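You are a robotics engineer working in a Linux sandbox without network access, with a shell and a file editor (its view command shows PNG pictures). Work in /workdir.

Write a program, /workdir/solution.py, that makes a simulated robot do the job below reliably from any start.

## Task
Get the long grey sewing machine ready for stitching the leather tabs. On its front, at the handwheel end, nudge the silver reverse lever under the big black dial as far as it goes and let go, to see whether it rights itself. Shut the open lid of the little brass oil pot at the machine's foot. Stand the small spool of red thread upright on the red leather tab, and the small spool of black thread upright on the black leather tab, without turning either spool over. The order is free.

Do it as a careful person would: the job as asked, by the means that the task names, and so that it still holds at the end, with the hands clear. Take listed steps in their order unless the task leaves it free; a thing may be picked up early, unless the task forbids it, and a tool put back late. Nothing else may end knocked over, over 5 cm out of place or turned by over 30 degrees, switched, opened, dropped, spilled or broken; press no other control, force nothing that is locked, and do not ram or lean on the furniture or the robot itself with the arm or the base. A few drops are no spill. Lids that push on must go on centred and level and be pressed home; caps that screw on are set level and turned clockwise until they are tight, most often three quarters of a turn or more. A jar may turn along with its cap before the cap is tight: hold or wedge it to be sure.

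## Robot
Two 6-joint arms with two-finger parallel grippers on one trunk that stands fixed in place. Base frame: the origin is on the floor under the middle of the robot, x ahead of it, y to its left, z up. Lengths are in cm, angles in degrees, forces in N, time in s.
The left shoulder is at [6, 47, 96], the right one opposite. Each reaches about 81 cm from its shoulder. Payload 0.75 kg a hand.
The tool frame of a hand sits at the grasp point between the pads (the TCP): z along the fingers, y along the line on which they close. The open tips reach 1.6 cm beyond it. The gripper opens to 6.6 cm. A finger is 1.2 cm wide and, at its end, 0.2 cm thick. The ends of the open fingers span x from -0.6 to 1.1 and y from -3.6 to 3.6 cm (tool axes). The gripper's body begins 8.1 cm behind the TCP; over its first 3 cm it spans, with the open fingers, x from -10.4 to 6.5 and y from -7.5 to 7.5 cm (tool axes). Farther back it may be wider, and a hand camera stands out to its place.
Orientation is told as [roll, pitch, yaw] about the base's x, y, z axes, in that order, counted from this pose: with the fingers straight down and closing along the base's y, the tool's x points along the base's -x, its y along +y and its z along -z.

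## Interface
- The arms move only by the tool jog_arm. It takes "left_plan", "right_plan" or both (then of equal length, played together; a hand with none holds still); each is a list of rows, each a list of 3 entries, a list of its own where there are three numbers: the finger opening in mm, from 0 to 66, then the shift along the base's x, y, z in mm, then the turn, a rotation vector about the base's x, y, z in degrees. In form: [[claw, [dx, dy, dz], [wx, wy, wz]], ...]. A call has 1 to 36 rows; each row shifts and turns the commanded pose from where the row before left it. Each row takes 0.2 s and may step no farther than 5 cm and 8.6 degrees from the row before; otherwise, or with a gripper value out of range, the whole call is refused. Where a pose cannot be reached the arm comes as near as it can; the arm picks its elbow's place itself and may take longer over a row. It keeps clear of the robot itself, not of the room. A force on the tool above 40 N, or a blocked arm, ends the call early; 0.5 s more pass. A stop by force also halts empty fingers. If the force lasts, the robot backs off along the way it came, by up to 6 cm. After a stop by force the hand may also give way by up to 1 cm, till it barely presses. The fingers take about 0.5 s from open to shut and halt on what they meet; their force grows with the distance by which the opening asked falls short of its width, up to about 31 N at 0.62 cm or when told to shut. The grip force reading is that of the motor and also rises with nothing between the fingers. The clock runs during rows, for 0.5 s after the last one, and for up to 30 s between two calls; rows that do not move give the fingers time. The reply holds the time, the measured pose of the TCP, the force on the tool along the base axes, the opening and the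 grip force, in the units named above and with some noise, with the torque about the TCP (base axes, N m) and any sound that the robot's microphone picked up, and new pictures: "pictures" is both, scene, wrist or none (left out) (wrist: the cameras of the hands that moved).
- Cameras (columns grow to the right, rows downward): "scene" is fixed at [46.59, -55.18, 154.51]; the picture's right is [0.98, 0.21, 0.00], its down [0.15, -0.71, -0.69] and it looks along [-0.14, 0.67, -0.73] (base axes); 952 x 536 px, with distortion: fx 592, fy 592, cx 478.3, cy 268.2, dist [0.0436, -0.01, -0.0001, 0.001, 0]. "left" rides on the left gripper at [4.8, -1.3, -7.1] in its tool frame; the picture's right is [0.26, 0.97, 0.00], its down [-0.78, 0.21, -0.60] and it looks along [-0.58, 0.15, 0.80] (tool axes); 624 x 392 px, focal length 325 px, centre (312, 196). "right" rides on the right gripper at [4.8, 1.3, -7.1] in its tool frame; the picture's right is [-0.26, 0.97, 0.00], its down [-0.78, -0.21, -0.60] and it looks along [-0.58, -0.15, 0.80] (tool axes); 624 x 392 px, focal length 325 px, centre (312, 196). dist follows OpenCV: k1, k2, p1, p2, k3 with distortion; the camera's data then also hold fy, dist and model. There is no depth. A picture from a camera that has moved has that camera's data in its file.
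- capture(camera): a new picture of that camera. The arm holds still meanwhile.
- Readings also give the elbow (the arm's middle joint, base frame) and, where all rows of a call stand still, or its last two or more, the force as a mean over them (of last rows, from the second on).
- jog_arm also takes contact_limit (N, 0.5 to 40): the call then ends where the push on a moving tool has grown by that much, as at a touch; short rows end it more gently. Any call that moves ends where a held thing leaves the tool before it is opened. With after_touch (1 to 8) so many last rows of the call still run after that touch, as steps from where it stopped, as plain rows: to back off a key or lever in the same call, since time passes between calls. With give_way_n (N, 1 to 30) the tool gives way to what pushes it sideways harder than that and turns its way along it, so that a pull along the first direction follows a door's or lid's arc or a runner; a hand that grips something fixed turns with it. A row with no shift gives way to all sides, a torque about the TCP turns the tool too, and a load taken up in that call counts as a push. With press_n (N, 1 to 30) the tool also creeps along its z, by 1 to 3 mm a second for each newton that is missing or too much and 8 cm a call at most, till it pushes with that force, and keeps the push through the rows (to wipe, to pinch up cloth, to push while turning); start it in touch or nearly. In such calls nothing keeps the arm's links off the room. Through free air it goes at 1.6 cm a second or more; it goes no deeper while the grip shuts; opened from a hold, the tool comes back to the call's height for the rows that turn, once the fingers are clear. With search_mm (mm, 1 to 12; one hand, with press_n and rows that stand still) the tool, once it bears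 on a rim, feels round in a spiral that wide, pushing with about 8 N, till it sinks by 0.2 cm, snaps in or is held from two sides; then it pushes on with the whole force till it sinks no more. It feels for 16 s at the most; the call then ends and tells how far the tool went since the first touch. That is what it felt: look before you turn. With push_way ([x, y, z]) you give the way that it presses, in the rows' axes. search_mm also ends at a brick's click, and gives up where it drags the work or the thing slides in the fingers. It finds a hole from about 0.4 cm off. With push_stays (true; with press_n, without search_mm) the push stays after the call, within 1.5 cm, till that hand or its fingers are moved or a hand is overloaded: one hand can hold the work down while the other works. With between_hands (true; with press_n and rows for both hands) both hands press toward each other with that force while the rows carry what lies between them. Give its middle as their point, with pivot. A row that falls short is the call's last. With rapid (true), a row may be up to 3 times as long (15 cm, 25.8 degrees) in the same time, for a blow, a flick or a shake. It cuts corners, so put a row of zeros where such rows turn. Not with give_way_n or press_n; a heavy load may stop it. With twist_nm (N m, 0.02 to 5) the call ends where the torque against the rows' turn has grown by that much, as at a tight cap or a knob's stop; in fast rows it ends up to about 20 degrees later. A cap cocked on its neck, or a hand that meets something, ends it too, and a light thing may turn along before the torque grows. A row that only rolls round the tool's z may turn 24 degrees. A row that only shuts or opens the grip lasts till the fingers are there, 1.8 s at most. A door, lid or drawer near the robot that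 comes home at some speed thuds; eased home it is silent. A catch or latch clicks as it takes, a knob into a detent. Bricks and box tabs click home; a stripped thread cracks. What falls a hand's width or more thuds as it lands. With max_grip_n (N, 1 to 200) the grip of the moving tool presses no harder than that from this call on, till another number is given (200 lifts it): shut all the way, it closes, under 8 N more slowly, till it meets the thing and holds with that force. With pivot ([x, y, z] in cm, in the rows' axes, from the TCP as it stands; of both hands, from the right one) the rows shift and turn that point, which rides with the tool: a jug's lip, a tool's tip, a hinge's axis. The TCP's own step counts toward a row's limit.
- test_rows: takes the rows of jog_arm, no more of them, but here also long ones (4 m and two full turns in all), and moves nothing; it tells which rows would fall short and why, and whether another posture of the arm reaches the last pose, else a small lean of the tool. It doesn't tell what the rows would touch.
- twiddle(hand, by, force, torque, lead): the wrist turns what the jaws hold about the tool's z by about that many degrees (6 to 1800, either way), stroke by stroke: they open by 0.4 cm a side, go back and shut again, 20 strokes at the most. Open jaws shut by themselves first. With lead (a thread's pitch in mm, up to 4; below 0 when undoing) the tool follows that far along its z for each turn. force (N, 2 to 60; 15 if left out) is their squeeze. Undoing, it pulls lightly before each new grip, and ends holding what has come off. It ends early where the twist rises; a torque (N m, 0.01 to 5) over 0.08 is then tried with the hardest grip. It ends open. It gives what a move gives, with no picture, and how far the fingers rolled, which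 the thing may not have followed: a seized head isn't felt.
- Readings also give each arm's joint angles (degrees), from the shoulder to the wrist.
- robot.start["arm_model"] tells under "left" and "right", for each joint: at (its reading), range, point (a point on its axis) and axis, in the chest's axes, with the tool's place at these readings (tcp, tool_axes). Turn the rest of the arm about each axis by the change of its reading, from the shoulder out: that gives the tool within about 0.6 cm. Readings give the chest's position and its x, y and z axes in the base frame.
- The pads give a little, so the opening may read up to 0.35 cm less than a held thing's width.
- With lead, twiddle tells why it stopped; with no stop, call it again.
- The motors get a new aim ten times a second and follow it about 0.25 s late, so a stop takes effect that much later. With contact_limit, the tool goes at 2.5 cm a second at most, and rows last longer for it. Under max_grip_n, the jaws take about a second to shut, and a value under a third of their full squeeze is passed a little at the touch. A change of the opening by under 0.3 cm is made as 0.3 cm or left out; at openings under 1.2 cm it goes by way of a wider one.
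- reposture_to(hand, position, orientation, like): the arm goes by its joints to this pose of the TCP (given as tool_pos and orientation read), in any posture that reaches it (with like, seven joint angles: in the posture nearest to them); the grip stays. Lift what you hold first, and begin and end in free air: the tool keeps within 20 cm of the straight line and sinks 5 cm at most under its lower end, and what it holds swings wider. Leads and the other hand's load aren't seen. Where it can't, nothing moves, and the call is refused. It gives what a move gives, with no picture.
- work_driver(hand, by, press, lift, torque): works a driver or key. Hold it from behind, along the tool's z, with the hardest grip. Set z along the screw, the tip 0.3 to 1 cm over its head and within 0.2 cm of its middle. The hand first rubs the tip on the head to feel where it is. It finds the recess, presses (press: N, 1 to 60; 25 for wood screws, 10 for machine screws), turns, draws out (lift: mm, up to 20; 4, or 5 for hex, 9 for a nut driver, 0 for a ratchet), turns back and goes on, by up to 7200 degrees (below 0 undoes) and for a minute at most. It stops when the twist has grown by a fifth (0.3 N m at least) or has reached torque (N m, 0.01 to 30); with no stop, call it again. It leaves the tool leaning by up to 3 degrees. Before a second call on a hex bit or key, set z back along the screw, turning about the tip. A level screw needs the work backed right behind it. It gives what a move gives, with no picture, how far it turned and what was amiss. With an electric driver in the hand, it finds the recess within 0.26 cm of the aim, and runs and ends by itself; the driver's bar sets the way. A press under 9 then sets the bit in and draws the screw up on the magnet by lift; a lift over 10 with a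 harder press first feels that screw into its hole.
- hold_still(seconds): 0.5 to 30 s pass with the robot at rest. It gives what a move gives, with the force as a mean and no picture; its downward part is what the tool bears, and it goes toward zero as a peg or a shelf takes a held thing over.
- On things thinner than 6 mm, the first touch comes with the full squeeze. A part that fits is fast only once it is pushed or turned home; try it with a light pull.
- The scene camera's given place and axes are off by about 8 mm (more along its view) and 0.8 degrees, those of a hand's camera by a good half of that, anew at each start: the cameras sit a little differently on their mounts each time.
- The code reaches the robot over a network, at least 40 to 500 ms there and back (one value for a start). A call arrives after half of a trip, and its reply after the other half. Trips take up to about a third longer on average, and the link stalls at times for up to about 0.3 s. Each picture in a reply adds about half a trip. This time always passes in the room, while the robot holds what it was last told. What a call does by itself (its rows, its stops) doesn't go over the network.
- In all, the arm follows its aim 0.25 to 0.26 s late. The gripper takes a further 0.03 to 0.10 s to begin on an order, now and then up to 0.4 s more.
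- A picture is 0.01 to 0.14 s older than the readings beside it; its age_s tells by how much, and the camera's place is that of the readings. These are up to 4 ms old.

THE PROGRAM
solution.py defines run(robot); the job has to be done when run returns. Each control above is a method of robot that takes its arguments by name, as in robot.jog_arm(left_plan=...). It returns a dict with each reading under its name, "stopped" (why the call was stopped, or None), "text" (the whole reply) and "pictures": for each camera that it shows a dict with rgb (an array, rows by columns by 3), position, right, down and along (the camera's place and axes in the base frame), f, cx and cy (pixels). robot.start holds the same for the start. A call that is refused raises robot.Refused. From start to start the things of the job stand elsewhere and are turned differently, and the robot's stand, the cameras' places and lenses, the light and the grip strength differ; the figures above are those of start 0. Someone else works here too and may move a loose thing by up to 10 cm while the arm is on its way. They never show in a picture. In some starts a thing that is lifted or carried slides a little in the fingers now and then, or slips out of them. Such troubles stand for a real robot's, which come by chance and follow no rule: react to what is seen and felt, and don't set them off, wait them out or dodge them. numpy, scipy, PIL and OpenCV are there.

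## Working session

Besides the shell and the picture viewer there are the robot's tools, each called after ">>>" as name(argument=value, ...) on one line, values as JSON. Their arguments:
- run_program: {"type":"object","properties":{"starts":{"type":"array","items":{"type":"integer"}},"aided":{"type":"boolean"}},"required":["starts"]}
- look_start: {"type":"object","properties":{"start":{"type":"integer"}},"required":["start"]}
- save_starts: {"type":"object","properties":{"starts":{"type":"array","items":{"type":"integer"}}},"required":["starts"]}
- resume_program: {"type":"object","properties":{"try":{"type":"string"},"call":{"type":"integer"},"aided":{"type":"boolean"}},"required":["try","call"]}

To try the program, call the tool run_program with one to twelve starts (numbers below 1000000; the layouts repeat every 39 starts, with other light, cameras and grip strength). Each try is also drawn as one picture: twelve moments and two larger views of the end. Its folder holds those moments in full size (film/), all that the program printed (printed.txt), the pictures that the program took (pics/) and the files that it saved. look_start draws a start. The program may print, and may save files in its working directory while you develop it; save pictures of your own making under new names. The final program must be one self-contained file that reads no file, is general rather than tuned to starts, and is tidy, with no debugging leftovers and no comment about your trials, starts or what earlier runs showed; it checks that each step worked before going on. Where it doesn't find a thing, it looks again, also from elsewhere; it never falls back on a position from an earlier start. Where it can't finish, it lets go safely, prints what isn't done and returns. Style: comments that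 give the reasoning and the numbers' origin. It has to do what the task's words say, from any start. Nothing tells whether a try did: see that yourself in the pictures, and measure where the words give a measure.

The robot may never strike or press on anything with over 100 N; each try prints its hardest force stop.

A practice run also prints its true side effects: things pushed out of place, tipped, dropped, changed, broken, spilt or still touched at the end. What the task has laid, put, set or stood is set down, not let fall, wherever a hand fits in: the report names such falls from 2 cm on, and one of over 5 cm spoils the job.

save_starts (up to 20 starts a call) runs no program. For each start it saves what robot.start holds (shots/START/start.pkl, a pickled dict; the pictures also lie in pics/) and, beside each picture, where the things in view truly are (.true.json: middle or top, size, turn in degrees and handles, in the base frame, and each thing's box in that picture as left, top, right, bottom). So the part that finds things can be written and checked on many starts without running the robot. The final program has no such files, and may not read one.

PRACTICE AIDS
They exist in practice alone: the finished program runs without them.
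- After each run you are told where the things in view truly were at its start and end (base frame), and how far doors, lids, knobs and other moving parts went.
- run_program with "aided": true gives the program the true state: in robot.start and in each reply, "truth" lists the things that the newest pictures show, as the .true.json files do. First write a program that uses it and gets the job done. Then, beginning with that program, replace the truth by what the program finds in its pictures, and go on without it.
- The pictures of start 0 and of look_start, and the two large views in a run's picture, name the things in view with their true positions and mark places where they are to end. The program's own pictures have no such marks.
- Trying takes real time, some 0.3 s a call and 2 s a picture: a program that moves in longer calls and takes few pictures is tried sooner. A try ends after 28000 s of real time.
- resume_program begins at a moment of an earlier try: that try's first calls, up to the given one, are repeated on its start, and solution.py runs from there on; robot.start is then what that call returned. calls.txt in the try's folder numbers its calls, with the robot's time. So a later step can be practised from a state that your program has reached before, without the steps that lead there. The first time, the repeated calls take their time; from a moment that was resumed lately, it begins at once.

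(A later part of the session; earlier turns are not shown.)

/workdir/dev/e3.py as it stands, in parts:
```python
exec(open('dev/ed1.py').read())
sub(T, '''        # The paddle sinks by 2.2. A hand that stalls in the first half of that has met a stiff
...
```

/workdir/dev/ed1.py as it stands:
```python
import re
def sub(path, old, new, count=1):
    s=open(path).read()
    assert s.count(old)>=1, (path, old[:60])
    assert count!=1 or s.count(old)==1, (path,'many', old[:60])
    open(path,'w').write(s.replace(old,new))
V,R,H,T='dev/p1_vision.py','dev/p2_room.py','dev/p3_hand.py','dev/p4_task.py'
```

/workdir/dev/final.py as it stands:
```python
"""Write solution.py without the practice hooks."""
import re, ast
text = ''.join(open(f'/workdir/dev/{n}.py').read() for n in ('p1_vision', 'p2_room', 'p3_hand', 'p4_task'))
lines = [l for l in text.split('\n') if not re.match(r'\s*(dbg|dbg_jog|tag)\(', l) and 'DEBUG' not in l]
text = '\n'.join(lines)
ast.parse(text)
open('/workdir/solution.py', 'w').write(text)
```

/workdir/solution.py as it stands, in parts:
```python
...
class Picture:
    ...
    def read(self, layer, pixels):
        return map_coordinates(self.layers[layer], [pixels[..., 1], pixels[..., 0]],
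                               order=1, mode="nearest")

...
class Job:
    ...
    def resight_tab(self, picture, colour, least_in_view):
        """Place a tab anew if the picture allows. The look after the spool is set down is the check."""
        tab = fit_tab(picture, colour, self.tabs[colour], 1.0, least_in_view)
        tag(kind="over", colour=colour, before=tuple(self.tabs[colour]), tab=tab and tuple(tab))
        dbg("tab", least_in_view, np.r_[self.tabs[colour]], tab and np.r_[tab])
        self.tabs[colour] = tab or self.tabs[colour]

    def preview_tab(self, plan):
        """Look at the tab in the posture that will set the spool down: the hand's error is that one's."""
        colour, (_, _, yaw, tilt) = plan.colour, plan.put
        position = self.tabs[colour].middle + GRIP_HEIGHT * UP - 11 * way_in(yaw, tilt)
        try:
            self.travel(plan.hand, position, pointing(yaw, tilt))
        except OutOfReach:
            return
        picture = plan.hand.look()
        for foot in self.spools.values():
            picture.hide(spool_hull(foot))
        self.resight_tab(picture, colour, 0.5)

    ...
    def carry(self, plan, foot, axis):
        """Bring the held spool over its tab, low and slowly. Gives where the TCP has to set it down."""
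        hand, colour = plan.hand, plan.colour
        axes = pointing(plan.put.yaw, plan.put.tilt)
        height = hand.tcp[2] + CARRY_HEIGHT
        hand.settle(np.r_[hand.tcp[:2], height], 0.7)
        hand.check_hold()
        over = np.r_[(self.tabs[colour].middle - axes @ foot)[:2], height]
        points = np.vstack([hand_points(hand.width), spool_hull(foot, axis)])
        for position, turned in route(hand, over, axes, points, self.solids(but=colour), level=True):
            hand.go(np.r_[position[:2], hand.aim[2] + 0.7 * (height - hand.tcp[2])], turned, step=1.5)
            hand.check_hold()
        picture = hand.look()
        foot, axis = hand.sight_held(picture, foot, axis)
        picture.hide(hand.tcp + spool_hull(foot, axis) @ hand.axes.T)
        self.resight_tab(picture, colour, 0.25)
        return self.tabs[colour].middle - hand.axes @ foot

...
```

```bash
cd /workdir && python3 - <<'EOF'
exec(open('dev/ed1.py').read())
sub(T, '''        self.resight_tab(picture, colour, 0.25)
''', '''        self.resight_tab(picture, colour, 0.25)   # a quarter of the outline takes in two corners
''')
sub(T, '''        """Look at the tab in the posture that will set the spool down: the hand's error is that one's."""
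''', '''        """Look at the tab in about the posture that will set the spool down, so with its error."""
''')
EOF
python3 dev/final.py && cp solution.py dev/final_v2.py && awk 'length>105{print FNR": "length}' solution.py; wc -l solution.py; python3 -m pyflakes solution.py 2>&1 | head; grep -n -i -E "dbg|debug|truth|open\(|pickle|start [0-9]" solution.py; diff dev/final_v1.py solution.py | head -120
```

```text
1270 solution.py
python3.13: No module named pyflakes
1000,1005c1000,1006
<         # The paddle sinks by 2.2. A hand that stalls in the first half of that has met a stiff
<         # spring and presses on; one that sinks by half as much again has slipped off.
<         stalled = hand.press_down(0.5, 1.0, touch[2] - 3.3)
<         if stalled and hand.tcp[2] > touch[2] - 1.3:
<             stalled = hand.press_down(0.5, 2.0, touch[2] - 3.3)
<         if not stalled or hand.tcp[2] > touch[2] - 1.3:
---
>         # The paddle sinks by 2.2. A hand that stalls in about the first half of that has met a stiff
>         # spring and presses on. One that sinks by 4, more than the arm's give explains, has slipped off.
>         halfway, too_low = touch[2] - 1.3, touch[2] - 4.0
>         stalled = hand.press_down(0.5, 1.0, too_low)
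>         if stalled and hand.tcp[2] > halfway:
>             stalled = hand.press_down(0.5, 2.0, too_low)
>         if not stalled or hand.tcp[2] > halfway:
1078,1083c1079,1086
<         if foot is None or np.linalg.norm(foot - before) > leeway:
<             del self.spools[colour]
<             self.leads.append(before[:2] if foot is None else foot[:2])
<             self.standing.discard(colour)
<             raise Trouble(f"the {colour} spool is not where it was")
<         return foot
---
>         if foot is not None and np.linalg.norm(foot - before) < leeway:
>             return foot
>         self.standing.discard(colour)
>         if foot is None:
>             self.leads.append(self.spools.pop(colour)[:2])
>         else:
>             self.spools[colour] = foot
>         raise Trouble(f"the {colour} spool is not where it was expected")
1106c1109
<             raise Trouble(f"the {colour} tab is not where it was")
---
>             raise Trouble(f"the {colour} tab is not where it was expected")
1140c1143
<             self.sight_spool(self.learn(hand, fit) if fit else picture, plan.colour, 3.0)
---
>             self.sight_spool(self.learn(hand, fit) if fit else picture, plan.colour, np.inf)
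1146a1150,1167
>     def resight_tab(self, picture, colour, least_in_view):
>         """Place a tab anew if the picture allows. The look after the spool is set down is the check."""
>         tab = fit_tab(picture, colour, self.tabs[colour], 1.0, least_in_view)
>         self.tabs[colour] = tab or self.tabs[colour]
> 
>     def preview_tab(self, plan):
>         """Look at the tab in about the posture that will set the spool down, so with its error."""
>         colour, (_, _, yaw, tilt) = plan.colour, plan.put
>         position = self.tabs[colour].middle + GRIP_HEIGHT * UP - 11 * way_in(yaw, tilt)
>         try:
>             self.travel(plan.hand, position, pointing(yaw, tilt))
>         except OutOfReach:
>             return
>         picture = plan.hand.look()
>         for foot in self.spools.values():
>             picture.hide(spool_hull(foot))
>         self.resight_tab(picture, colour, 0.5)
> 
1185,1188c1206
<         # A flat hand's camera shows just a fifth of the tab's outline beyond the spool.
<         tab = fit_tab(picture, colour, self.tabs[colour], 1.0, 0.15)
<         if tab:
<             self.tabs[colour] = tab
---
>         self.resight_tab(picture, colour, 0.25)   # a quarter of the outline takes in two corners
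1192a1211,1212
>         if plan.put.tilt >= 35:   # so flat, its camera will see little of the tab past the spool
>             self.preview_tab(plan)
```

>>> run_program(starts=[38,390,391,392,393,394,395,396,397,398,399,400])

```text
start 38: the program ran to its end; ended at 214 s after 119 calls; force stops 0; side effects: none; picture: runs/018_start38/film.png
truly, at the start (base frame, cm): reverse lever middle [52.8, 17.5, 87.1], turned to -0.0 degrees (shut 0.0, open 22.0); oil reservoir lid middle [53.3, 10.1, 91.2], turned to 110.0 degrees (shut 0.0, open 110.0); thread spool middle [52.6, -10.3, 84.1], turned -152.0 degrees; leather tab middle [41.3, -19.4, 82.1], turned -48.0 degrees; thread spool middle [45.8, -4.7, 84.1], turned -169.0 degrees; leather tab middle [32.0, 7.0, 82.3], turned -180.0 degrees; stitch length dial middle [54.8, 17.5, 92.5], turned to 60.0 degrees (shut 0.0, open 120.0); winder tension knob middle [64.6, 23.4, 107.7], turned to 90.0 degrees (shut 0.0, open 180.0); handwheel middle [61.2, -1.2, 98.4], turned to 0.0 degrees (shut 0.0, open 360.0); thin cord middle [54.1, 24.8, 83.0]; thin cord middle [54.2, 23.7, 82.8]; thin cord middle [53.9, 25.4, 82.9]; thin cord middle [53.8, 25.1, 82.7]; thin cord middle [53.7, 26.1, 82.8]; thin cord middle [54.1, 24.2, 82.7]; thin cord middle [53.7, 26.5, 82.9]
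truly, at the end (base frame, cm): reverse lever middle [52.8, 17.5, 87.1], turned to -0.0 degrees (shut 0.0, open 22.0); oil reservoir lid middle [53.3, 6.5, 88.6], turned to -0.0 degrees (shut 0.0, open 110.0); thread spool middle [41.6, -19.3, 84.4], turned -136.0 degrees; leather tab middle [41.3, -19.4, 82.1], turned -48.0 degrees; thread spool middle [31.8, 7.1, 84.6], turned -129.0 degrees; leather tab middle [32.1, 7.1, 82.3], turned 180.0 degrees; bobbin winder latch middle [63.7, 35.0, 105.0], turned to 0.0 degrees (shut 0.0, open 46.0); thin cord middle [53.2, 29.4, 82.7]; thin cord middle [53.3, 29.4, 82.4]; thin cord middle [53.4, 29.1, 82.7]; thin cord middle [53.3, 29.1, 82.4]; winder tension knob middle [64.6, 23.4, 107.7], turned to 90.0 degrees (shut 0.0, open 180.0); thin cord middle [53.3, 28.7, 82.2]; thin cord middle [53.5, 28.7, 82.4]; thin cord middle [53.6, 27.7, 82.6]; thin cord middle [53.7, 27.8, 82.5]
truly, parts that move: reverse lever turns from 0 (shut) to 22 (open) degrees: -0 at the start, -0 to 22 on the way, -0 at the end; oil reservoir lid turns from 0 (shut) to 110 (open) degrees: 110 at the start, -0 to 110 on the way, -0 at the end; stitch length dial turns from 0 (shut) to 120 (open) degrees: 60 at the start, 60 to 60 on the way, 60 at the end; winder tension knob turns from 0 (shut) to 180 (open) degrees: 90 at the start, 90 to 90 on the way, 90 at the end; handwheel turns from 0 (shut) to 360 (open) degrees: 0 at the start, 0 to 0 on the way, 0 at the end; machine power switch turns from -12 (shut) to 12 (open) degrees: -12 at the start, -12 to -12 on the way, -12 at the end; bobbin winder latch turns from 0 (shut) to 46 (open) degrees: 0 at the start, 0 to 0 on the way, 0 at the end; thread tension knob turns from 0 (shut) to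 240 (open) degrees: 120 at the start, 120 to 120 on the way, 120 at the end
The reverse lever went to its stop and was let go; it righted itself.
The oil pot is shut.
Both spools stand on their tabs.
The machine is ready.

start 390: the program ran to its end; ended at 178 s after 129 calls; force stops 0; side effects: none; picture: runs/018_start390/film.png
truly, at the start (base frame, cm): reverse lever middle [52.8, 17.5, 87.1], turned to -0.0 degrees (shut 0.0, open 22.0); oil reservoir lid middle [53.3, 10.1, 91.2], turned to 110.0 degrees (shut 0.0, open 110.0); thread spool middle [39.4, -7.7, 84.1], turned 25.0 degrees; leather tab middle [45.4, -18.5, 82.1], turned -90.0 degrees; thread spool middle [52.3, -3.6, 84.1], turned 166.0 degrees; leather tab middle [32.0, 7.0, 82.3], turned -180.0 degrees; stitch length dial middle [54.8, 17.5, 92.5], turned to 60.0 degrees (shut 0.0, open 120.0); winder tension knob middle [64.6, 23.4, 107.7], turned to 90.0 degrees (shut 0.0, open 180.0); wound bobbin middle [62.2, 32.9, 105.0], turned 90.0 degrees; handwheel middle [61.2, -1.2, 98.4], turned to 0.0 degrees (shut 0.0, open 360.0); thin cord middle [54.1, 24.8, 83.0]; thin cord middle [54.2, 23.7, 82.8]; thin cord middle [53.9, 25.4, 82.9]; thin cord middle [53.7, 26.1, 82.8]; thin cord middle [53.8, 25.1, 82.7]; thin cord middle [53.7, 26.5, 82.9]
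truly, at the end (base frame, cm): reverse lever middle [52.8, 17.5, 87.1], turned to -0.0 degrees (shut 0.0, open 22.0); oil reservoir lid middle [53.3, 6.5, 88.6], turned to -0.0 degrees (shut 0.0, open 110.0); thread spool middle [45.4, -18.4, 84.4], turned 11.0 degrees; leather tab middle [45.4, -18.5, 82.1], turned -90.0 degrees; thread spool middle [32.0, 7.2, 84.6], turned -165.0 degrees; leather tab middle [32.0, 6.9, 82.3], turned 180.0 degrees; wound bobbin middle [62.2, 32.9, 105.0], turned 90.0 degrees; bobbin winder latch middle [63.7, 35.0, 105.0], turned to 0.0 degrees (shut 0.0, open 46.0); thin cord middle [53.2, 29.4, 82.7]; thin cord middle [53.3, 29.4, 82.4]; thin cord middle [53.4, 29.1, 82.7]; thin cord middle [53.3, 29.1, 82.4]; thin cord middle [53.3, 28.7, 82.2]; thin cord middle [53.5, 28.7, 82.4]; winder tension knob middle [64.6, 23.4, 107.7], turned to 90.0 degrees (shut 0.0, open 180.0); thin cord middle [53.6, 27.7, 82.6]
truly, parts that move: reverse lever turns from 0 (shut) to 22 (open) degrees: -0 at the start, -0 to 22 on the way, -0 at the end; oil reservoir lid turns from 0 (shut) to 110 (open) degrees: 110 at the start, -0 to 110 on the way, -0 at the end; stitch length dial turns from 0 (shut) to 120 (open) degrees: 60 at the start, 60 to 60 on the way, 60 at the end; winder tension knob turns from 0 (shut) to 180 (open) degrees: 90 at the start, 90 to 90 on the way, 90 at the end; handwheel turns from 0 (shut) to 360 (open) degrees: 0 at the start, 0 to 0 on the way, 0 at the end; bobbin winder latch turns from 0 (shut) to 46 (open) degrees: 0 at the start, 0 to 0 on the way, 0 at the end; machine power switch turns from -12 (shut) to 12 (open) degrees: -12 at the start, -12 to -12 on the way, -12 at the end
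The reverse lever went to its stop and was let go; it righted itself.
The oil pot is shut.
Both spools stand on their tabs.
The machine is ready.

start 391: the program ran to its end; ended at 197 s after 130 calls; force stops 0; side effects: none; picture: runs/018_start391/film.png
truly, at the start (base frame, cm): reverse lever middle [62.8, 17.5, 87.1], turned to -0.0 degrees (shut 0.0, open 22.0); oil reservoir lid middle [63.3, 10.1, 91.2], turned to 110.0 degrees (shut 0.0, open 110.0); thread spool middle [52.3, -7.0, 84.1], turned -5.0 degrees; leather tab middle [50.0, -20.1, 82.1], turned 20.0 degrees; thread spool middle [47.1, 6.2, 84.1], turned -166.0 degrees; leather tab middle [42.0, 7.0, 82.3], turned -180.0 degrees; loose elastic cord middle [54.6, 64.2, 82.2]; loose elastic cord middle [54.4, 59.5, 82.1]; thread tension knob middle [65.6, 73.6, 96.7], turned to 120.0 degrees (shut 0.0, open 240.0)
truly, at the end (base frame, cm): reverse lever middle [62.8, 17.5, 87.1], turned to -0.0 degrees (shut 0.0, open 22.0); oil reservoir lid middle [63.3, 6.5, 88.6], turned to -0.0 degrees (shut 0.0, open 110.0); thread spool middle [50.3, -20.0, 84.4], turned -19.0 degrees; leather tab middle [50.0, -20.1, 82.1], turned 20.0 degrees; thread spool middle [42.1, 6.9, 84.6], turned -160.0 degrees; leather tab middle [42.0, 7.0, 82.3], turned 180.0 degrees; loose elastic cord middle [54.4, 59.5, 82.1]; loose elastic cord middle [54.6, 64.2, 82.2]; wound bobbin middle [72.2, 32.9, 105.0], turned 90.0 degrees
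truly, parts that move: reverse lever turns from 0 (shut) to 22 (open) degrees: -0 at the start, -0 to 22 on the way, -0 at the end; oil reservoir lid turns from 0 (shut) to 110 (open) degrees: 110 at the start, -0 to 110 on the way, -0 at the end; thread tension knob turns from 0 (shut) to 240 (open) degrees: 120 at the start, 120 to 120 on the way, 120 at the end; stitch length dial turns from 0 (shut) to 120 (open) degrees: 60 at the start, 60 to 60 on the way, 60 at the end; handwheel turns from 0 (shut) to 360 (open) degrees: 0 at the start, 0 to 0 on the way, 0 at the end; machine power switch turns from -12 (shut) to 12 (open) degrees: -12 at the start, -12 to -12 on the way, -12 at the end
The reverse lever went to its stop and was let go; it righted itself.
The oil pot is shut.
Trouble: the red spool is not where it was expected.
Both spools stand on their tabs.
The machine is ready.

start 392: the program ran to its end; ended at 227 s after 121 calls; force stops 0; side effects: none; picture: runs/018_start392/film.png
truly, at the start (base frame, cm): reverse lever middle [57.8, 17.5, 87.1], turned to -0.0 degrees (shut 0.0, open 22.0); oil reservoir lid middle [58.3, 10.1, 91.2], turned to 110.0 degrees (shut 0.0, open 110.0); thread spool middle [56.6, -21.9, 84.1], turned 98.0 degrees; leather tab middle [38.2, -16.6, 82.1], turned -5.0 degrees; thread spool middle [53.9, -12.4, 84.1], turned -116.0 degrees; leather tab middle [37.0, 7.0, 82.3], turned -180.0 degrees; thread tension knob middle [60.6, 73.6, 96.7], turned to 120.0 degrees (shut 0.0, open 240.0); loose elastic cord middle [49.6, 64.2, 82.2]; loose elastic cord middle [49.4, 59.6, 82.1]; handwheel middle [66.2, -1.2, 98.4], turned to 0.0 degrees (shut 0.0, open 360.0); presser foot middle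 [68.1, 81.6, 85.8], slid to 0.79 (shut 0.0, open 1.1); bobbin slide plate middle [65.4, 85.1, 82.1], slid to 0.0 (shut 0.0, open 5.0)
truly, at the end (base frame, cm): reverse lever middle [57.8, 17.5, 87.1], turned to -0.0 degrees (shut 0.0, open 22.0); oil reservoir lid middle [58.3, 6.5, 88.6], turned to -0.0 degrees (shut 0.0, open 110.0); thread spool middle [38.3, -16.3, 84.4], turned 116.0 degrees; leather tab middle [38.2, -16.6, 82.1], turned -5.0 degrees; thread spool middle [37.1, 7.3, 84.6], turned -93.0 degrees; leather tab middle [37.1, 7.1, 82.3], turned 179.0 degrees; wound bobbin middle [67.2, 32.9, 105.0], turned 90.0 degrees; bobbin winder latch middle [68.7, 35.0, 105.0], turned to 0.0 degrees (shut 0.0, open 46.0); thin cord middle [58.2, 29.4, 82.7]; thin cord middle [58.2, 29.5, 82.4]; thin cord middle [58.4, 29.1, 82.7]; thin cord middle [58.3, 29.1, 82.4]
truly, parts that move: reverse lever turns from 0 (shut) to 22 (open) degrees: -0 at the start, -0 to 22 on the way, -0 at the end; oil reservoir lid turns from 0 (shut) to 110 (open) degrees: 110 at the start, -0 to 110 on the way, -0 at the end; thread tension knob turns from 0 (shut) to 240 (open) degrees: 120 at the start, 120 to 120 on the way, 120 at the end; handwheel turns from 0 (shut) to 360 (open) degrees: 0 at the start, 0 to 0 on the way, 0 at the end; presser foot slides from 0 (shut) to 11 (open) mm: 7.9 at the start, 7.9 to 7.9 on the way, 7.9 at the end; bobbin slide plate slides from 0 (shut) to 50 (open) mm: 0 at the start, 0 to 0 on the way, 0 at the end; stitch length dial turns from 0 (shut) to 120 (open) degrees: 60 at the start, 60 to 60 on the way, 60 at the end; winder tension knob turns from 0 (shut) to 180 (open) degrees: 90 at the start, 90 to 90 on the way, 90 at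 the end
The reverse lever went to its stop and was let go; it righted itself.
The oil pot is shut.
Both spools stand on their tabs.
The machine is ready.

start 393: the program ran to its end; ended at 192 s after 115 calls; force stops 0; side effects: none; picture: runs/018_start393/film.png
truly, at the start (base frame, cm): reverse lever middle [52.8, 17.5, 87.1], turned to -0.0 degrees (shut 0.0, open 22.0); oil reservoir lid middle [53.3, 10.1, 91.2], turned to 110.0 degrees (shut 0.0, open 110.0); thread spool middle [40.7, -12.4, 84.1], turned -29.0 degrees; leather tab middle [49.1, -18.1, 82.1], turned 165.0 degrees; thread spool middle [43.8, -7.3, 84.1], turned 1.0 degrees; leather tab middle [32.0, 7.0, 82.3], turned -180.0 degrees; stitch length dial middle [54.8, 17.5, 92.5], turned to 60.0 degrees (shut 0.0, open 120.0); winder tension knob middle [64.6, 23.4, 107.7], turned to 90.0 degrees (shut 0.0, open 180.0); wound bobbin middle [62.2, 32.9, 105.0], turned 90.0 degrees; handwheel middle [61.2, -1.2, 98.4], turned to 0.0 degrees (shut 0.0, open 360.0); thin cord middle [54.2, 23.7, 82.8]; thin cord middle [54.1, 24.8, 83.0]; thin cord middle [53.9, 25.4, 82.9]; thin cord middle [53.8, 25.1, 82.7]; thin cord middle [54.1, 24.2, 82.7]; thin cord middle [53.7, 26.1, 82.8]
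truly, at the end (base frame, cm): reverse lever middle [52.8, 17.5, 87.1], turned to -0.0 degrees (shut 0.0, open 22.0); oil reservoir lid middle [53.3, 6.5, 88.6], turned to -0.0 degrees (shut 0.0, open 110.0); thread spool middle [49.5, -18.2, 84.4], turned -40.0 degrees; leather tab middle [49.1, -18.1, 82.1], turned 165.0 degrees; thread spool middle [31.9, 6.8, 84.6], turned 20.0 degrees; leather tab middle [32.0, 7.0, 82.3], turned 179.0 degrees; wound bobbin middle [62.2, 32.9, 105.0], turned 90.0 degrees; loose elastic cord middle [44.4, 59.5, 82.1]; bobbin winder latch middle [63.7, 35.0, 105.0], turned to 0.0 degrees (shut 0.0, open 46.0); loose elastic cord middle [44.6, 64.2, 82.2]; thin cord middle [53.2, 29.4, 82.7]; thin cord middle [53.4, 29.1, 82.7]; thin cord middle [53.3, 29.4, 82.4]; thin cord middle [53.3, 29.1, 82.4]; winder tension knob middle [64.6, 23.4, 107.7], turned to 90.0 degrees (shut 0.0, open 180.0); thin cord middle [53.3, 28.7, 82.2]
truly, parts that move: reverse lever turns from 0 (shut) to 22 (open) degrees: -0 at the start, -0 to 22 on the way, -0 at the end; oil reservoir lid turns from 0 (shut) to 110 (open) degrees: 110 at the start, -0 to 110 on the way, -0 at the end; stitch length dial turns from 0 (shut) to 120 (open) degrees: 60 at the start, 60 to 60 on the way, 60 at the end; winder tension knob turns from 0 (shut) to 180 (open) degrees: 90 at the start, 90 to 90 on the way, 90 at the end; handwheel turns from 0 (shut) to 360 (open) degrees: 0 at the start, 0 to 0 on the way, 0 at the end; bobbin winder latch turns from 0 (shut) to 46 (open) degrees: 0 at the start, 0 to 0 on the way, 0 at the end; machine power switch turns from -12 (shut) to 12 (open) degrees: -12 at the start, -12 to -12 on the way, -12 at the end
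The reverse lever went to its stop and was let go; it righted itself.
The oil pot is shut.
Both spools stand on their tabs.
The machine is ready.

start 394: the program ran to its end; ended at 188 s after 123 calls; force stops 0; side effects: none; picture: runs/018_start394/film.png
truly, at the start (base frame, cm): reverse lever middle [52.8, 22.5, 87.1], turned to -0.0 degrees (shut 0.0, open 22.0); oil reservoir lid middle [53.3, 15.1, 91.2], turned to 110.0 degrees (shut 0.0, open 110.0); thread spool middle [47.1, -14.2, 84.1], turned -60.0 degrees; leather tab middle [33.2, -3.9, 82.1], turned -6.0 degrees; thread spool middle [46.0, -1.5, 84.1], turned 163.0 degrees; leather tab middle [32.0, 12.0, 82.3], turned -180.0 degrees; stitch length dial middle [54.8, 22.5, 92.5], turned to 60.0 degrees (shut 0.0, open 120.0); winder tension knob middle [64.6, 28.4, 107.7], turned to 90.0 degrees (shut 0.0, open 180.0); wound bobbin middle [62.2, 37.9, 105.0], turned 90.0 degrees; bobbin winder latch middle [63.7, 40.0, 105.0], turned to 0.0 degrees (shut 0.0, open 46.0); thin cord middle [54.1, 29.8, 83.0]; thin cord middle [54.2, 28.7, 82.8]; thin cord middle [53.9, 30.4, 82.9]; thin cord middle [53.7, 31.1, 82.8]; thin cord middle [53.8, 30.1, 82.7]; thin cord middle [53.7, 31.5, 82.9]
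truly, at the end (base frame, cm): reverse lever middle [52.8, 22.5, 87.1], turned to -0.0 degrees (shut 0.0, open 22.0); oil reservoir lid middle [53.3, 11.5, 88.6], turned to -0.0 degrees (shut 0.0, open 110.0); thread spool middle [33.4, -3.6, 84.4], turned -43.0 degrees; leather tab middle [33.2, -3.9, 82.1], turned -7.0 degrees; thread spool middle [31.9, 12.3, 84.6], turned -179.0 degrees; leather tab middle [32.0, 12.0, 82.3], turned 180.0 degrees; wound bobbin middle [62.2, 37.9, 105.0], turned 90.0 degrees; bobbin winder latch middle [63.7, 40.0, 105.0], turned to 0.0 degrees (shut 0.0, open 46.0); loose elastic cord middle [44.4, 64.5, 82.1]; thin cord middle [53.2, 34.4, 82.7]; winder tension knob middle [64.6, 28.4, 107.7], turned to 90.0 degrees (shut 0.0, open 180.0); thin cord middle [53.4, 34.1, 82.7]; thin cord middle [53.3, 34.4, 82.4]; thin cord middle [53.3, 34.1, 82.4]; loose elastic cord middle [44.6, 69.2, 82.2]; stitch length dial middle [54.8, 22.5, 92.5], turned to 60.0 degrees (shut 0.0, open 120.0)
truly, parts that move: reverse lever turns from 0 (shut) to 22 (open) degrees: -0 at the start, -0 to 22 on the way, -0 at the end; oil reservoir lid turns from 0 (shut) to 110 (open) degrees: 110 at the start, -0 to 110 on the way, -0 at the end; stitch length dial turns from 0 (shut) to 120 (open) degrees: 60 at the start, 60 to 60 on the way, 60 at the end; winder tension knob turns from 0 (shut) to 180 (open) degrees: 90 at the start, 90 to 90 on the way, 90 at the end; bobbin winder latch turns from 0 (shut) to 46 (open) degrees: 0 at the start, 0 to 0 on the way, 0 at the end; handwheel turns from 0 (shut) to 360 (open) degrees: 0 at the start, 0 to 0 on the way, 0 at the end; machine power switch turns from -12 (shut) to 12 (open) degrees: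 -12 at the start, -12 to -12 on the way, -12 at the end
The reverse lever went to its stop and was let go; it righted itself.
The oil pot is shut.
Both spools stand on their tabs.
The machine is ready.

start 395: the program ran to its end; ended at 179 s after 125 calls; force stops 0; side effects: none; picture: runs/018_start395/film.png
truly, at the start (base frame, cm): reverse lever middle [52.8, 22.5, 87.1], turned to -0.0 degrees (shut 0.0, open 22.0); oil reservoir lid middle [53.3, 15.1, 91.2], turned to 110.0 degrees (shut 0.0, open 110.0); thread spool middle [59.1, -3.3, 84.1], turned -86.0 degrees; leather tab middle [34.8, -16.1, 82.1], turned 75.0 degrees; thread spool middle [43.9, 7.0, 84.1], turned 148.0 degrees; leather tab middle [32.0, 12.0, 82.3], turned -180.0 degrees; stitch length dial middle [54.8, 22.5, 92.5], turned to 60.0 degrees (shut 0.0, open 120.0); handwheel middle [61.2, 3.8, 98.4], turned to 0.0 degrees (shut 0.0, open 360.0); winder tension knob middle [64.6, 28.4, 107.7], turned to 90.0 degrees (shut 0.0, open 180.0); thin cord middle [54.2, 28.7, 82.8]; thin cord middle [54.3, 28.8, 82.7]; thin cord middle [54.1, 29.8, 83.0]; thin cord middle [54.1, 29.2, 82.7]; thin cord middle [54.6, 27.7, 82.5]; thin cord middle [54.4, 27.9, 82.3]; thin cord middle [54.3, 28.6, 82.5]
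truly, at the end (base frame, cm): reverse lever middle [52.8, 22.5, 87.1], turned to -0.0 degrees (shut 0.0, open 22.0); oil reservoir lid middle [53.3, 11.5, 88.6], turned to -0.0 degrees (shut 0.0, open 110.0); thread spool middle [35.2, -16.0, 84.4], turned -58.0 degrees; leather tab middle [34.8, -16.1, 82.1], turned 74.0 degrees; thread spool middle [31.9, 11.5, 84.6], turned 158.0 degrees; leather tab middle [32.1, 12.0, 82.3], turned 179.0 degrees; wound bobbin middle [62.2, 37.9, 105.0], turned 90.0 degrees; bobbin winder latch middle [63.7, 40.0, 105.0], turned to 0.0 degrees (shut 0.0, open 46.0); loose elastic cord middle [44.4, 64.5, 82.1]; winder tension knob middle [64.6, 28.4, 107.7], turned to 90.0 degrees (shut 0.0, open 180.0); thin cord middle [53.2, 34.4, 82.7]; thin cord middle [53.4, 34.1, 82.7]; thin cord middle [53.3, 34.4, 82.4]; loose elastic cord middle [44.6, 69.2, 82.2]; thin cord middle [53.3, 34.1, 82.4]; stitch length dial middle [54.8, 22.5, 92.5], turned to 60.0 degrees (shut 0.0, open 120.0)
truly, parts that move: reverse lever turns from 0 (shut) to 22 (open) degrees: -0 at the start, -0 to 22 on the way, -0 at the end; oil reservoir lid turns from 0 (shut) to 110 (open) degrees: 110 at the start, -0 to 110 on the way, -0 at the end; stitch length dial turns from 0 (shut) to 120 (open) degrees: 60 at the start, 60 to 60 on the way, 60 at the end; handwheel turns from 0 (shut) to 360 (open) degrees: 0 at the start, 0 to 0 on the way, 0 at the end; winder tension knob turns from 0 (shut) to 180 (open) degrees: 90 at the start, 90 to 90 on the way, 90 at the end; machine power switch turns from -12 (shut) to 12 (open) degrees: -12 at the start, -12 to -12 on the way, -12 at the end; bobbin winder latch turns from 0 (shut) to 46 (open)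 degrees: 0 at the start, 0 to 0 on the way, 0 at the end
The reverse lever went to its stop and was let go; it righted itself.
The oil pot is shut.
Both spools stand on their tabs.
The machine is ready.

start 396: the program ran to its end; ended at 198 s after 136 calls; force stops 0; side effects: none; picture: runs/018_start396/film.png
truly, at the start (base frame, cm): reverse lever middle [52.8, 7.5, 87.1], turned to -0.0 degrees (shut 0.0, open 22.0); oil reservoir lid middle [53.3, 0.1, 91.2], turned to 110.0 degrees (shut 0.0, open 110.0); thread spool middle [35.3, -15.4, 84.1], turned 155.0 degrees; leather tab middle [37.9, -27.0, 82.1], turned 77.0 degrees; thread spool middle [48.4, -5.0, 84.1], turned 172.0 degrees; leather tab middle [32.0, -3.0, 82.3], turned -180.0 degrees; thread take-up lever middle [56.4, 67.1, 100.9], turned to 0.0 degrees (shut 0.0, open 45.0); thread tension knob middle [55.6, 63.6, 96.7], turned to 120.0 degrees (shut 0.0, open 240.0); loose elastic cord middle [44.6, 54.2, 82.2]; loose elastic cord middle [44.4, 49.5, 82.1]; handwheel middle [61.2, -11.2, 98.4], turned to 0.0 degrees (shut 0.0, open 360.0); presser foot middle [63.1, 71.6, 85.8], slid to 0.79 (shut 0.0, open 1.1); bobbin slide plate middle [60.4, 75.0, 82.1], slid to 0.0 (shut 0.0, open 5.0); stitch length dial middle [54.8, 7.5, 92.5], turned to 60.0 degrees (shut 0.0, open 120.0)
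truly, at the end (base frame, cm): reverse lever middle [52.8, 7.5, 87.1], turned to -0.0 degrees (shut 0.0, open 22.0); oil reservoir lid middle [53.3, -3.5, 88.6], turned to -0.0 degrees (shut 0.0, open 110.0); thread spool middle [38.5, -27.0, 84.4], turned 148.0 degrees; leather tab middle [37.9, -27.0, 82.1], turned 77.0 degrees; thread spool middle [32.1, -2.8, 84.6], turned -142.0 degrees; leather tab middle [32.1, -2.8, 82.3], turned -180.0 degrees; wound bobbin middle [62.2, 22.9, 105.0], turned 90.0 degrees; bobbin winder latch middle [63.7, 25.0, 105.0], turned to 0.0 degrees (shut 0.0, open 46.0)
truly, parts that move: reverse lever turns from 0 (shut) to 22 (open) degrees: -0 at the start, -0 to 22 on the way, -0 at the end; oil reservoir lid turns from 0 (shut) to 110 (open) degrees: 110 at the start, -0 to 110 on the way, -0 at the end; thread take-up lever turns from 0 (shut) to 45 (open) degrees: 0 at the start, 0 to 0 on the way, 0 at the end; thread tension knob turns from 0 (shut) to 240 (open) degrees: 120 at the start, 120 to 120 on the way, 120 at the end; handwheel turns from 0 (shut) to 360 (open) degrees: 0 at the start, 0 to 0 on the way, 0 at the end; presser foot slides from 0 (shut) to 11 (open) mm: 7.9 at the start, 7.9 to 7.9 on the way, 7.9 at the end; bobbin slide plate slides from 0 (shut) to 50 (open) mm: 0 at the start, 0 to 0 on the way, 0 at the end; stitch length dial turns from 0 (shut) to 120 (open) degrees: 60 at the start, 60 to 60 on the way, 60 at the end
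The reverse lever went to its stop and was let go; it righted itself.
The oil pot is shut.
Trouble: the red spool is not where it was expected.
Both spools stand on their tabs.
The machine is ready.

start 397: the program ran to its end; ended at 183 s after 127 calls; force stops 0; side effects: none; picture: runs/018_start397/film.png
truly, at the start (base frame, cm): reverse lever middle [52.8, 7.5, 87.1], turned to -0.0 degrees (shut 0.0, open 22.0); oil reservoir lid middle [53.3, 0.1, 91.2], turned to 110.0 degrees (shut 0.0, open 110.0); thread spool middle [56.0, -22.4, 84.1], turned 5.0 degrees; leather tab middle [36.8, -26.4, 82.1], turned 17.0 degrees; thread spool middle [39.4, -15.9, 84.1], turned -177.0 degrees; leather tab middle [32.0, -3.0, 82.3], turned -180.0 degrees; stitch length dial middle [54.8, 7.5, 92.5], turned to 60.0 degrees (shut 0.0, open 120.0); handwheel middle [61.2, -11.2, 98.4], turned to 0.0 degrees (shut 0.0, open 360.0); wound bobbin middle [62.2, 22.9, 105.0], turned 90.0 degrees; winder tension knob middle [64.6, 13.4, 107.7], turned to 90.0 degrees (shut 0.0, open 180.0); thin cord middle [54.1, 14.8, 83.0]; thin cord middle [53.7, 16.1, 82.8]; thin cord middle [53.7, 16.5, 82.9]; thin cord middle [53.9, 15.4, 82.9]; thin cord middle [53.8, 15.1, 82.7]; thin cord middle [54.2, 13.7, 82.8]
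truly, at the end (base frame, cm): reverse lever middle [52.8, 7.5, 87.1], turned to -0.0 degrees (shut 0.0, open 22.0); oil reservoir lid middle [53.3, -3.5, 88.6], turned to -0.0 degrees (shut 0.0, open 110.0); thread spool middle [36.9, -26.5, 84.4], turned 13.0 degrees; leather tab middle [36.8, -26.4, 82.1], turned 17.0 degrees; thread spool middle [32.2, -2.9, 84.6], turned -155.0 degrees; leather tab middle [32.2, -2.9, 82.3], turned 179.0 degrees; loose elastic cord middle [44.4, 49.5, 82.1]; thread tension knob middle [55.6, 63.6, 96.7], turned to 120.0 degrees (shut 0.0, open 240.0); loose elastic cord middle [44.6, 54.2, 82.2]; thread take-up lever middle [56.4, 67.1, 100.9], turned to 0.0 degrees (shut 0.0, open 45.0); foot pressure screw middle [61.9, 70.2, 106.7], turned to 120.0 degrees (shut 0.0, open 240.0); wound bobbin middle [62.2, 22.9, 105.0], turned 90.0 degrees; bobbin winder latch middle [63.7, 25.0, 105.0], turned to 0.0 degrees (shut 0.0, open 46.0)
truly, parts that move: reverse lever turns from 0 (shut) to 22 (open) degrees: -0 at the start, -0 to 22 on the way, -0 at the end; oil reservoir lid turns from 0 (shut) to 110 (open) degrees: 110 at the start, -0 to 110 on the way, -0 at the end; stitch length dial turns from 0 (shut) to 120 (open) degrees: 60 at the start, 60 to 60 on the way, 60 at the end; handwheel turns from 0 (shut) to 360 (open) degrees: 0 at the start, 0 to 0 on the way, 0 at the end; winder tension knob turns from 0 (shut) to 180 (open) degrees: 90 at the start, 90 to 90 on the way, 90 at the end; bobbin winder latch turns from 0 (shut) to 46 (open) degrees: 0 at the start, 0 to 0 on the way, 0 at the end; machine power switch turns from -12 (shut) to 12 (open) degrees: -12 at the start, -12 to -12 on the way, -12 at the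 end; thread tension knob turns from 0 (shut) to 240 (open) degrees: 120 at the start, 120 to 120 on the way, 120 at the end
The reverse lever went to its stop and was let go; it righted itself.
The oil pot is shut.
Both spools stand on their tabs.
The machine is ready.

start 398: the program ran to its end; ended at 213 s after 135 calls; force stops 0; side effects: none; picture: runs/018_start398/film.png
truly, at the start (base frame, cm): reverse lever middle [52.8, 12.5, 87.1], turned to -0.0 degrees (shut 0.0, open 22.0); oil reservoir lid middle [53.3, 5.1, 91.2], turned to 110.0 degrees (shut 0.0, open 110.0); thread spool middle [46.3, -13.0, 84.1], turned -131.0 degrees; leather tab middle [36.3, -21.8, 82.1], turned -82.0 degrees; thread spool middle [47.8, -6.3, 84.1], turned 100.0 degrees; leather tab middle [32.0, 2.0, 82.3], turned -180.0 degrees; thread take-up lever middle [56.4, 72.1, 100.9], turned to 0.0 degrees (shut 0.0, open 45.0); thread tension knob middle [55.6, 68.6, 96.7], turned to 120.0 degrees (shut 0.0, open 240.0); loose elastic cord middle [44.6, 59.2, 82.2]; loose elastic cord middle [44.4, 54.5, 82.1]; handwheel middle [61.2, -6.2, 98.4], turned to 0.0 degrees (shut 0.0, open 360.0); presser foot middle [63.1, 76.6, 85.8], slid to 0.79 (shut 0.0, open 1.1); bobbin slide plate middle [60.4, 80.0, 82.1], slid to 0.0 (shut 0.0, open 5.0); stitch length dial middle [54.8, 12.5, 92.5], turned to 60.0 degrees (shut 0.0, open 120.0)
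truly, at the end (base frame, cm): reverse lever middle [52.8, 12.5, 87.1], turned to -0.0 degrees (shut 0.0, open 22.0); oil reservoir lid middle [53.3, 1.5, 88.6], turned to -0.0 degrees (shut 0.0, open 110.0); thread spool middle [36.7, -21.6, 84.4], turned -135.0 degrees; leather tab middle [36.3, -21.8, 82.1], turned -82.0 degrees; thread spool middle [31.9, 2.2, 84.6], turned 118.0 degrees; leather tab middle [32.0, 2.1, 82.3], turned 180.0 degrees; wound bobbin middle [62.2, 27.9, 105.0], turned 90.0 degrees; bobbin winder latch middle [63.7, 30.0, 105.0], turned to 0.0 degrees (shut 0.0, open 46.0); thin cord middle [53.2, 24.4, 82.7]; thin cord middle [53.3, 24.4, 82.4]; thin cord middle [53.4, 24.1, 82.7]; thin cord middle [53.3, 24.1, 82.4]; elastic cord middle [62.5, 37.4, 83.4]; elastic cord middle [62.8, 41.0, 82.6]; thin cord middle [53.3, 23.7, 82.2]; thin cord middle [53.5, 23.7, 82.4]
truly, parts that move: reverse lever turns from 0 (shut) to 22 (open) degrees: -0 at the start, -0 to 22 on the way, -0 at the end; oil reservoir lid turns from 0 (shut) to 110 (open) degrees: 110 at the start, -0 to 110 on the way, -0 at the end; thread take-up lever turns from 0 (shut) to 45 (open) degrees: 0 at the start, 0 to 0 on the way, 0 at the end; thread tension knob turns from 0 (shut) to 240 (open) degrees: 120 at the start, 120 to 120 on the way, 120 at the end; handwheel turns from 0 (shut) to 360 (open) degrees: 0 at the start, 0 to 0 on the way, 0 at the end; presser foot slides from 0 (shut) to 11 (open) mm: 7.9 at the start, 7.9 to 7.9 on the way, 7.9 at the end; bobbin slide plate slides from 0 (shut) to 50 (open) mm: 0 at the start, 0 to 0 on the way, 0 at the end; stitch length dial turns from 0 (shut) to 120 (open) degrees: 60 at the start, 60 to 60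 on the way, 60 at the end
The reverse lever went to its stop and was let go; it righted itself.
The oil pot is shut.
Trouble: the red spool is not where it was expected.
Both spools stand on their tabs.
The machine is ready.

start 399: the program ran to its end; ended at 191 s after 129 calls; force stops 0; side effects: none; picture: runs/018_start399/film.png
truly, at the start (base frame, cm): reverse lever middle [52.8, 7.5, 87.1], turned to -0.0 degrees (shut 0.0, open 22.0); oil reservoir lid middle [53.3, 0.1, 91.2], turned to 110.0 degrees (shut 0.0, open 110.0); thread spool middle [52.7, -11.9, 84.1], turned 114.0 degrees; leather tab middle [33.4, -17.0, 82.1], turned -173.0 degrees; thread spool middle [50.5, -16.9, 84.1], turned -20.0 degrees; leather tab middle [32.0, -3.0, 82.3], turned -180.0 degrees; stitch length dial middle [54.8, 7.5, 92.5], turned to 60.0 degrees (shut 0.0, open 120.0); handwheel middle [61.2, -11.2, 98.4], turned to 0.0 degrees (shut 0.0, open 360.0); winder tension knob middle [64.6, 13.4, 107.7], turned to 90.0 degrees (shut 0.0, open 180.0); wound bobbin middle [62.2, 22.9, 105.0], turned 90.0 degrees; thin cord middle [54.1, 14.8, 83.0]; thin cord middle [54.2, 13.7, 82.8]; thin cord middle [53.9, 15.4, 82.9]; thin cord middle [53.8, 15.1, 82.7]; thin cord middle [53.7, 16.1, 82.8]; thin cord middle [54.1, 14.2, 82.7]
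truly, at the end (base frame, cm): reverse lever middle [52.8, 7.5, 87.1], turned to -0.0 degrees (shut 0.0, open 22.0); oil reservoir lid middle [53.3, -3.5, 88.6], turned to -0.0 degrees (shut 0.0, open 110.0); thread spool middle [34.7, -17.5, 84.4], turned 109.0 degrees; leather tab middle [33.4, -17.0, 82.1], turned -173.0 degrees; thread spool middle [32.2, -2.6, 84.6], turned 10.0 degrees; leather tab middle [32.1, -2.8, 82.3], turned -180.0 degrees; wound bobbin middle [62.2, 22.9, 105.0], turned 90.0 degrees; bobbin winder latch middle [63.7, 25.0, 105.0], turned to 0.0 degrees (shut 0.0, open 46.0)
truly, parts that move: reverse lever turns from 0 (shut) to 22 (open) degrees: -0 at the start, -0 to 22 on the way, -0 at the end; oil reservoir lid turns from 0 (shut) to 110 (open) degrees: 110 at the start, -0 to 110 on the way, -0 at the end; stitch length dial turns from 0 (shut) to 120 (open) degrees: 60 at the start, 60 to 60 on the way, 60 at the end; handwheel turns from 0 (shut) to 360 (open) degrees: 0 at the start, 0 to 0 on the way, 0 at the end; winder tension knob turns from 0 (shut) to 180 (open) degrees: 90 at the start, 90 to 90 on the way, 90 at the end; bobbin winder latch turns from 0 (shut) to 46 (open) degrees: 0 at the start, 0 to 0 on the way, 0 at the end; machine power switch turns from -12 (shut) to 12 (open) degrees: -12 at the start, -12 to -12 on the way, -12 at the end; thread tension knob turns from 0 (shut) to 240 (open) degrees: 120 at the start, 120 to 120 on the way, 120 at the end
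The reverse lever went to its stop and was let go; it righted itself.
The oil pot is shut.
Both spools stand on their tabs.
The machine is ready.

start 400: the program ran to its end; ended at 186 s after 128 calls; force stops 0; side effects: none; picture: runs/018_start400/film.png
truly, at the start (base frame, cm): reverse lever middle [52.8, 17.5, 87.1], turned to -0.0 degrees (shut 0.0, open 22.0); oil reservoir lid middle [53.3, 10.1, 91.2], turned to 110.0 degrees (shut 0.0, open 110.0); thread spool middle [56.4, -4.0, 84.1], turned -122.0 degrees; leather tab middle [38.9, -16.8, 82.1], turned 17.0 degrees; thread spool middle [36.3, -5.7, 84.1], turned 173.0 degrees; leather tab middle [32.0, 7.0, 82.3], turned -180.0 degrees; thread take-up lever middle [56.4, 77.1, 100.9], turned to 0.0 degrees (shut 0.0, open 45.0); thread tension knob middle [55.6, 73.6, 96.7], turned to 120.0 degrees (shut 0.0, open 240.0); loose elastic cord middle [44.6, 64.2, 82.2]; loose elastic cord middle [44.4, 59.5, 82.1]; handwheel middle [61.2, -1.2, 98.4], turned to 0.0 degrees (shut 0.0, open 360.0); presser foot middle [63.1, 81.6, 85.8], slid to 0.79 (shut 0.0, open 1.1); bobbin slide plate middle [60.4, 85.0, 82.1], slid to 0.0 (shut 0.0, open 5.0); stitch length dial middle [54.8, 17.5, 92.5], turned to 60.0 degrees (shut 0.0, open 120.0)
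truly, at the end (base frame, cm): reverse lever middle [52.8, 17.5, 87.1], turned to -0.0 degrees (shut 0.0, open 22.0); oil reservoir lid middle [53.3, 6.5, 88.6], turned to -0.0 degrees (shut 0.0, open 110.0); thread spool middle [39.1, -16.4, 84.4], turned -101.0 degrees; leather tab middle [38.9, -16.8, 82.1], turned 16.0 degrees; thread spool middle [32.0, 7.1, 84.6], turned -165.0 degrees; leather tab middle [32.1, 7.1, 82.3], turned 179.0 degrees; loose elastic cord middle [44.4, 59.5, 82.1]; wound bobbin middle [62.2, 32.9, 105.0], turned 90.0 degrees; bobbin winder latch middle [63.7, 35.0, 105.0], turned to 0.0 degrees (shut 0.0, open 46.0); loose elastic cord middle [44.6, 64.2, 82.2]; thread tension knob middle [55.6, 73.6, 96.7], turned to 120.0 degrees (shut 0.0, open 240.0); thin cord middle [53.2, 29.4, 82.7]; thin cord middle [53.3, 29.4, 82.4]; thin cord middle [53.4, 29.1, 82.7]; thin cord middle [53.3, 29.1, 82.4]; winder tension knob middle [64.6, 23.4, 107.7], turned to 90.0 degrees (shut 0.0, open 180.0)
truly, parts that move: reverse lever turns from 0 (shut) to 22 (open) degrees: -0 at the start, -0 to 22 on the way, -0 at the end; oil reservoir lid turns from 0 (shut) to 110 (open) degrees: 110 at the start, -0 to 110 on the way, -0 at the end; thread take-up lever turns from 0 (shut) to 45 (open) degrees: 0 at the start, 0 to 0 on the way, 0 at the end; thread tension knob turns from 0 (shut) to 240 (open) degrees: 120 at the start, 120 to 120 on the way, 120 at the end; handwheel turns from 0 (shut) to 360 (open) degrees: 0 at the start, 0 to 0 on the way, 0 at the end; presser foot slides from 0 (shut) to 11 (open) mm: 7.9 at the start, 7.9 to 7.9 on the way, 7.9 at the end; bobbin slide plate slides from 0 (shut) to 50 (open) mm: 0 at the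 start, 0 to 0 on the way, 0 at the end; stitch length dial turns from 0 (shut) to 120 (open) degrees: 60 at the start, 60 to 60 on the way, 60 at the end
The reverse lever went to its stop and was let go; it righted itself.
The oil pot is shut.
Trouble: the black spool is not where it was expected.
Both spools stand on their tabs.
The machine is ready.
```

View /workdir/runs/018_start399/film.png

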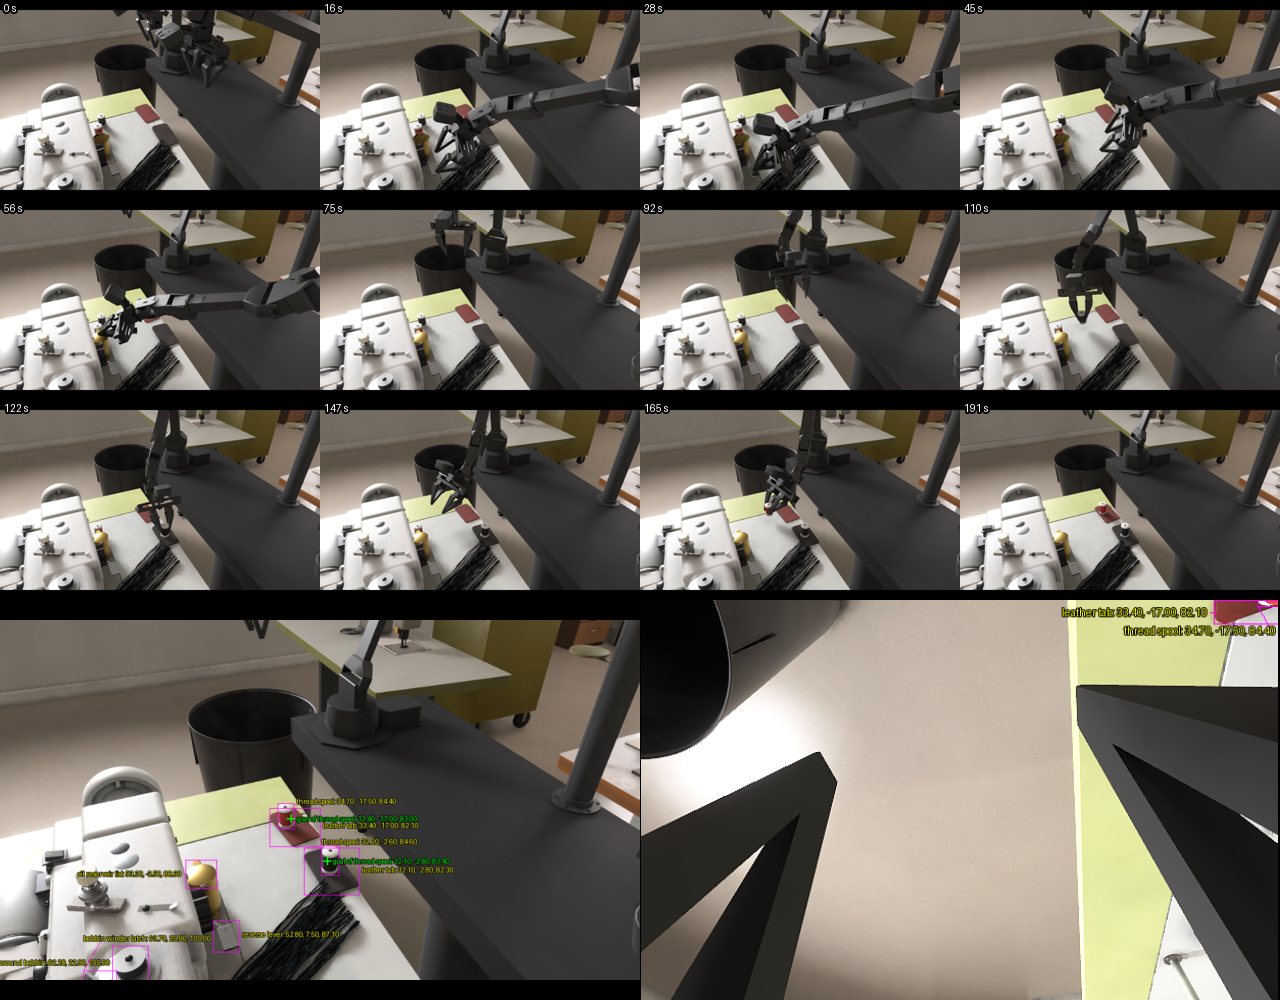

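```bash
cd /workdir && ls runs/018_start399 runs/018_start399/film; ls runs/018_start399/pics | tail -6
```

```text
runs/018_start399:
calls.txt
film
film.png
pics
printed.txt
solution.py

runs/018_start399/film:
00_0s.png
01_16s.png
02_28s.png
03_45s.png
04_56s.png
05_75s.png
06_92s.png
07_110s.png
08_122s.png
09_147s.png
10_165s.png
11_191s.png
139_right.json
139_right.png
152_right.json
152_right.png
155_right.json
155_right.png
```

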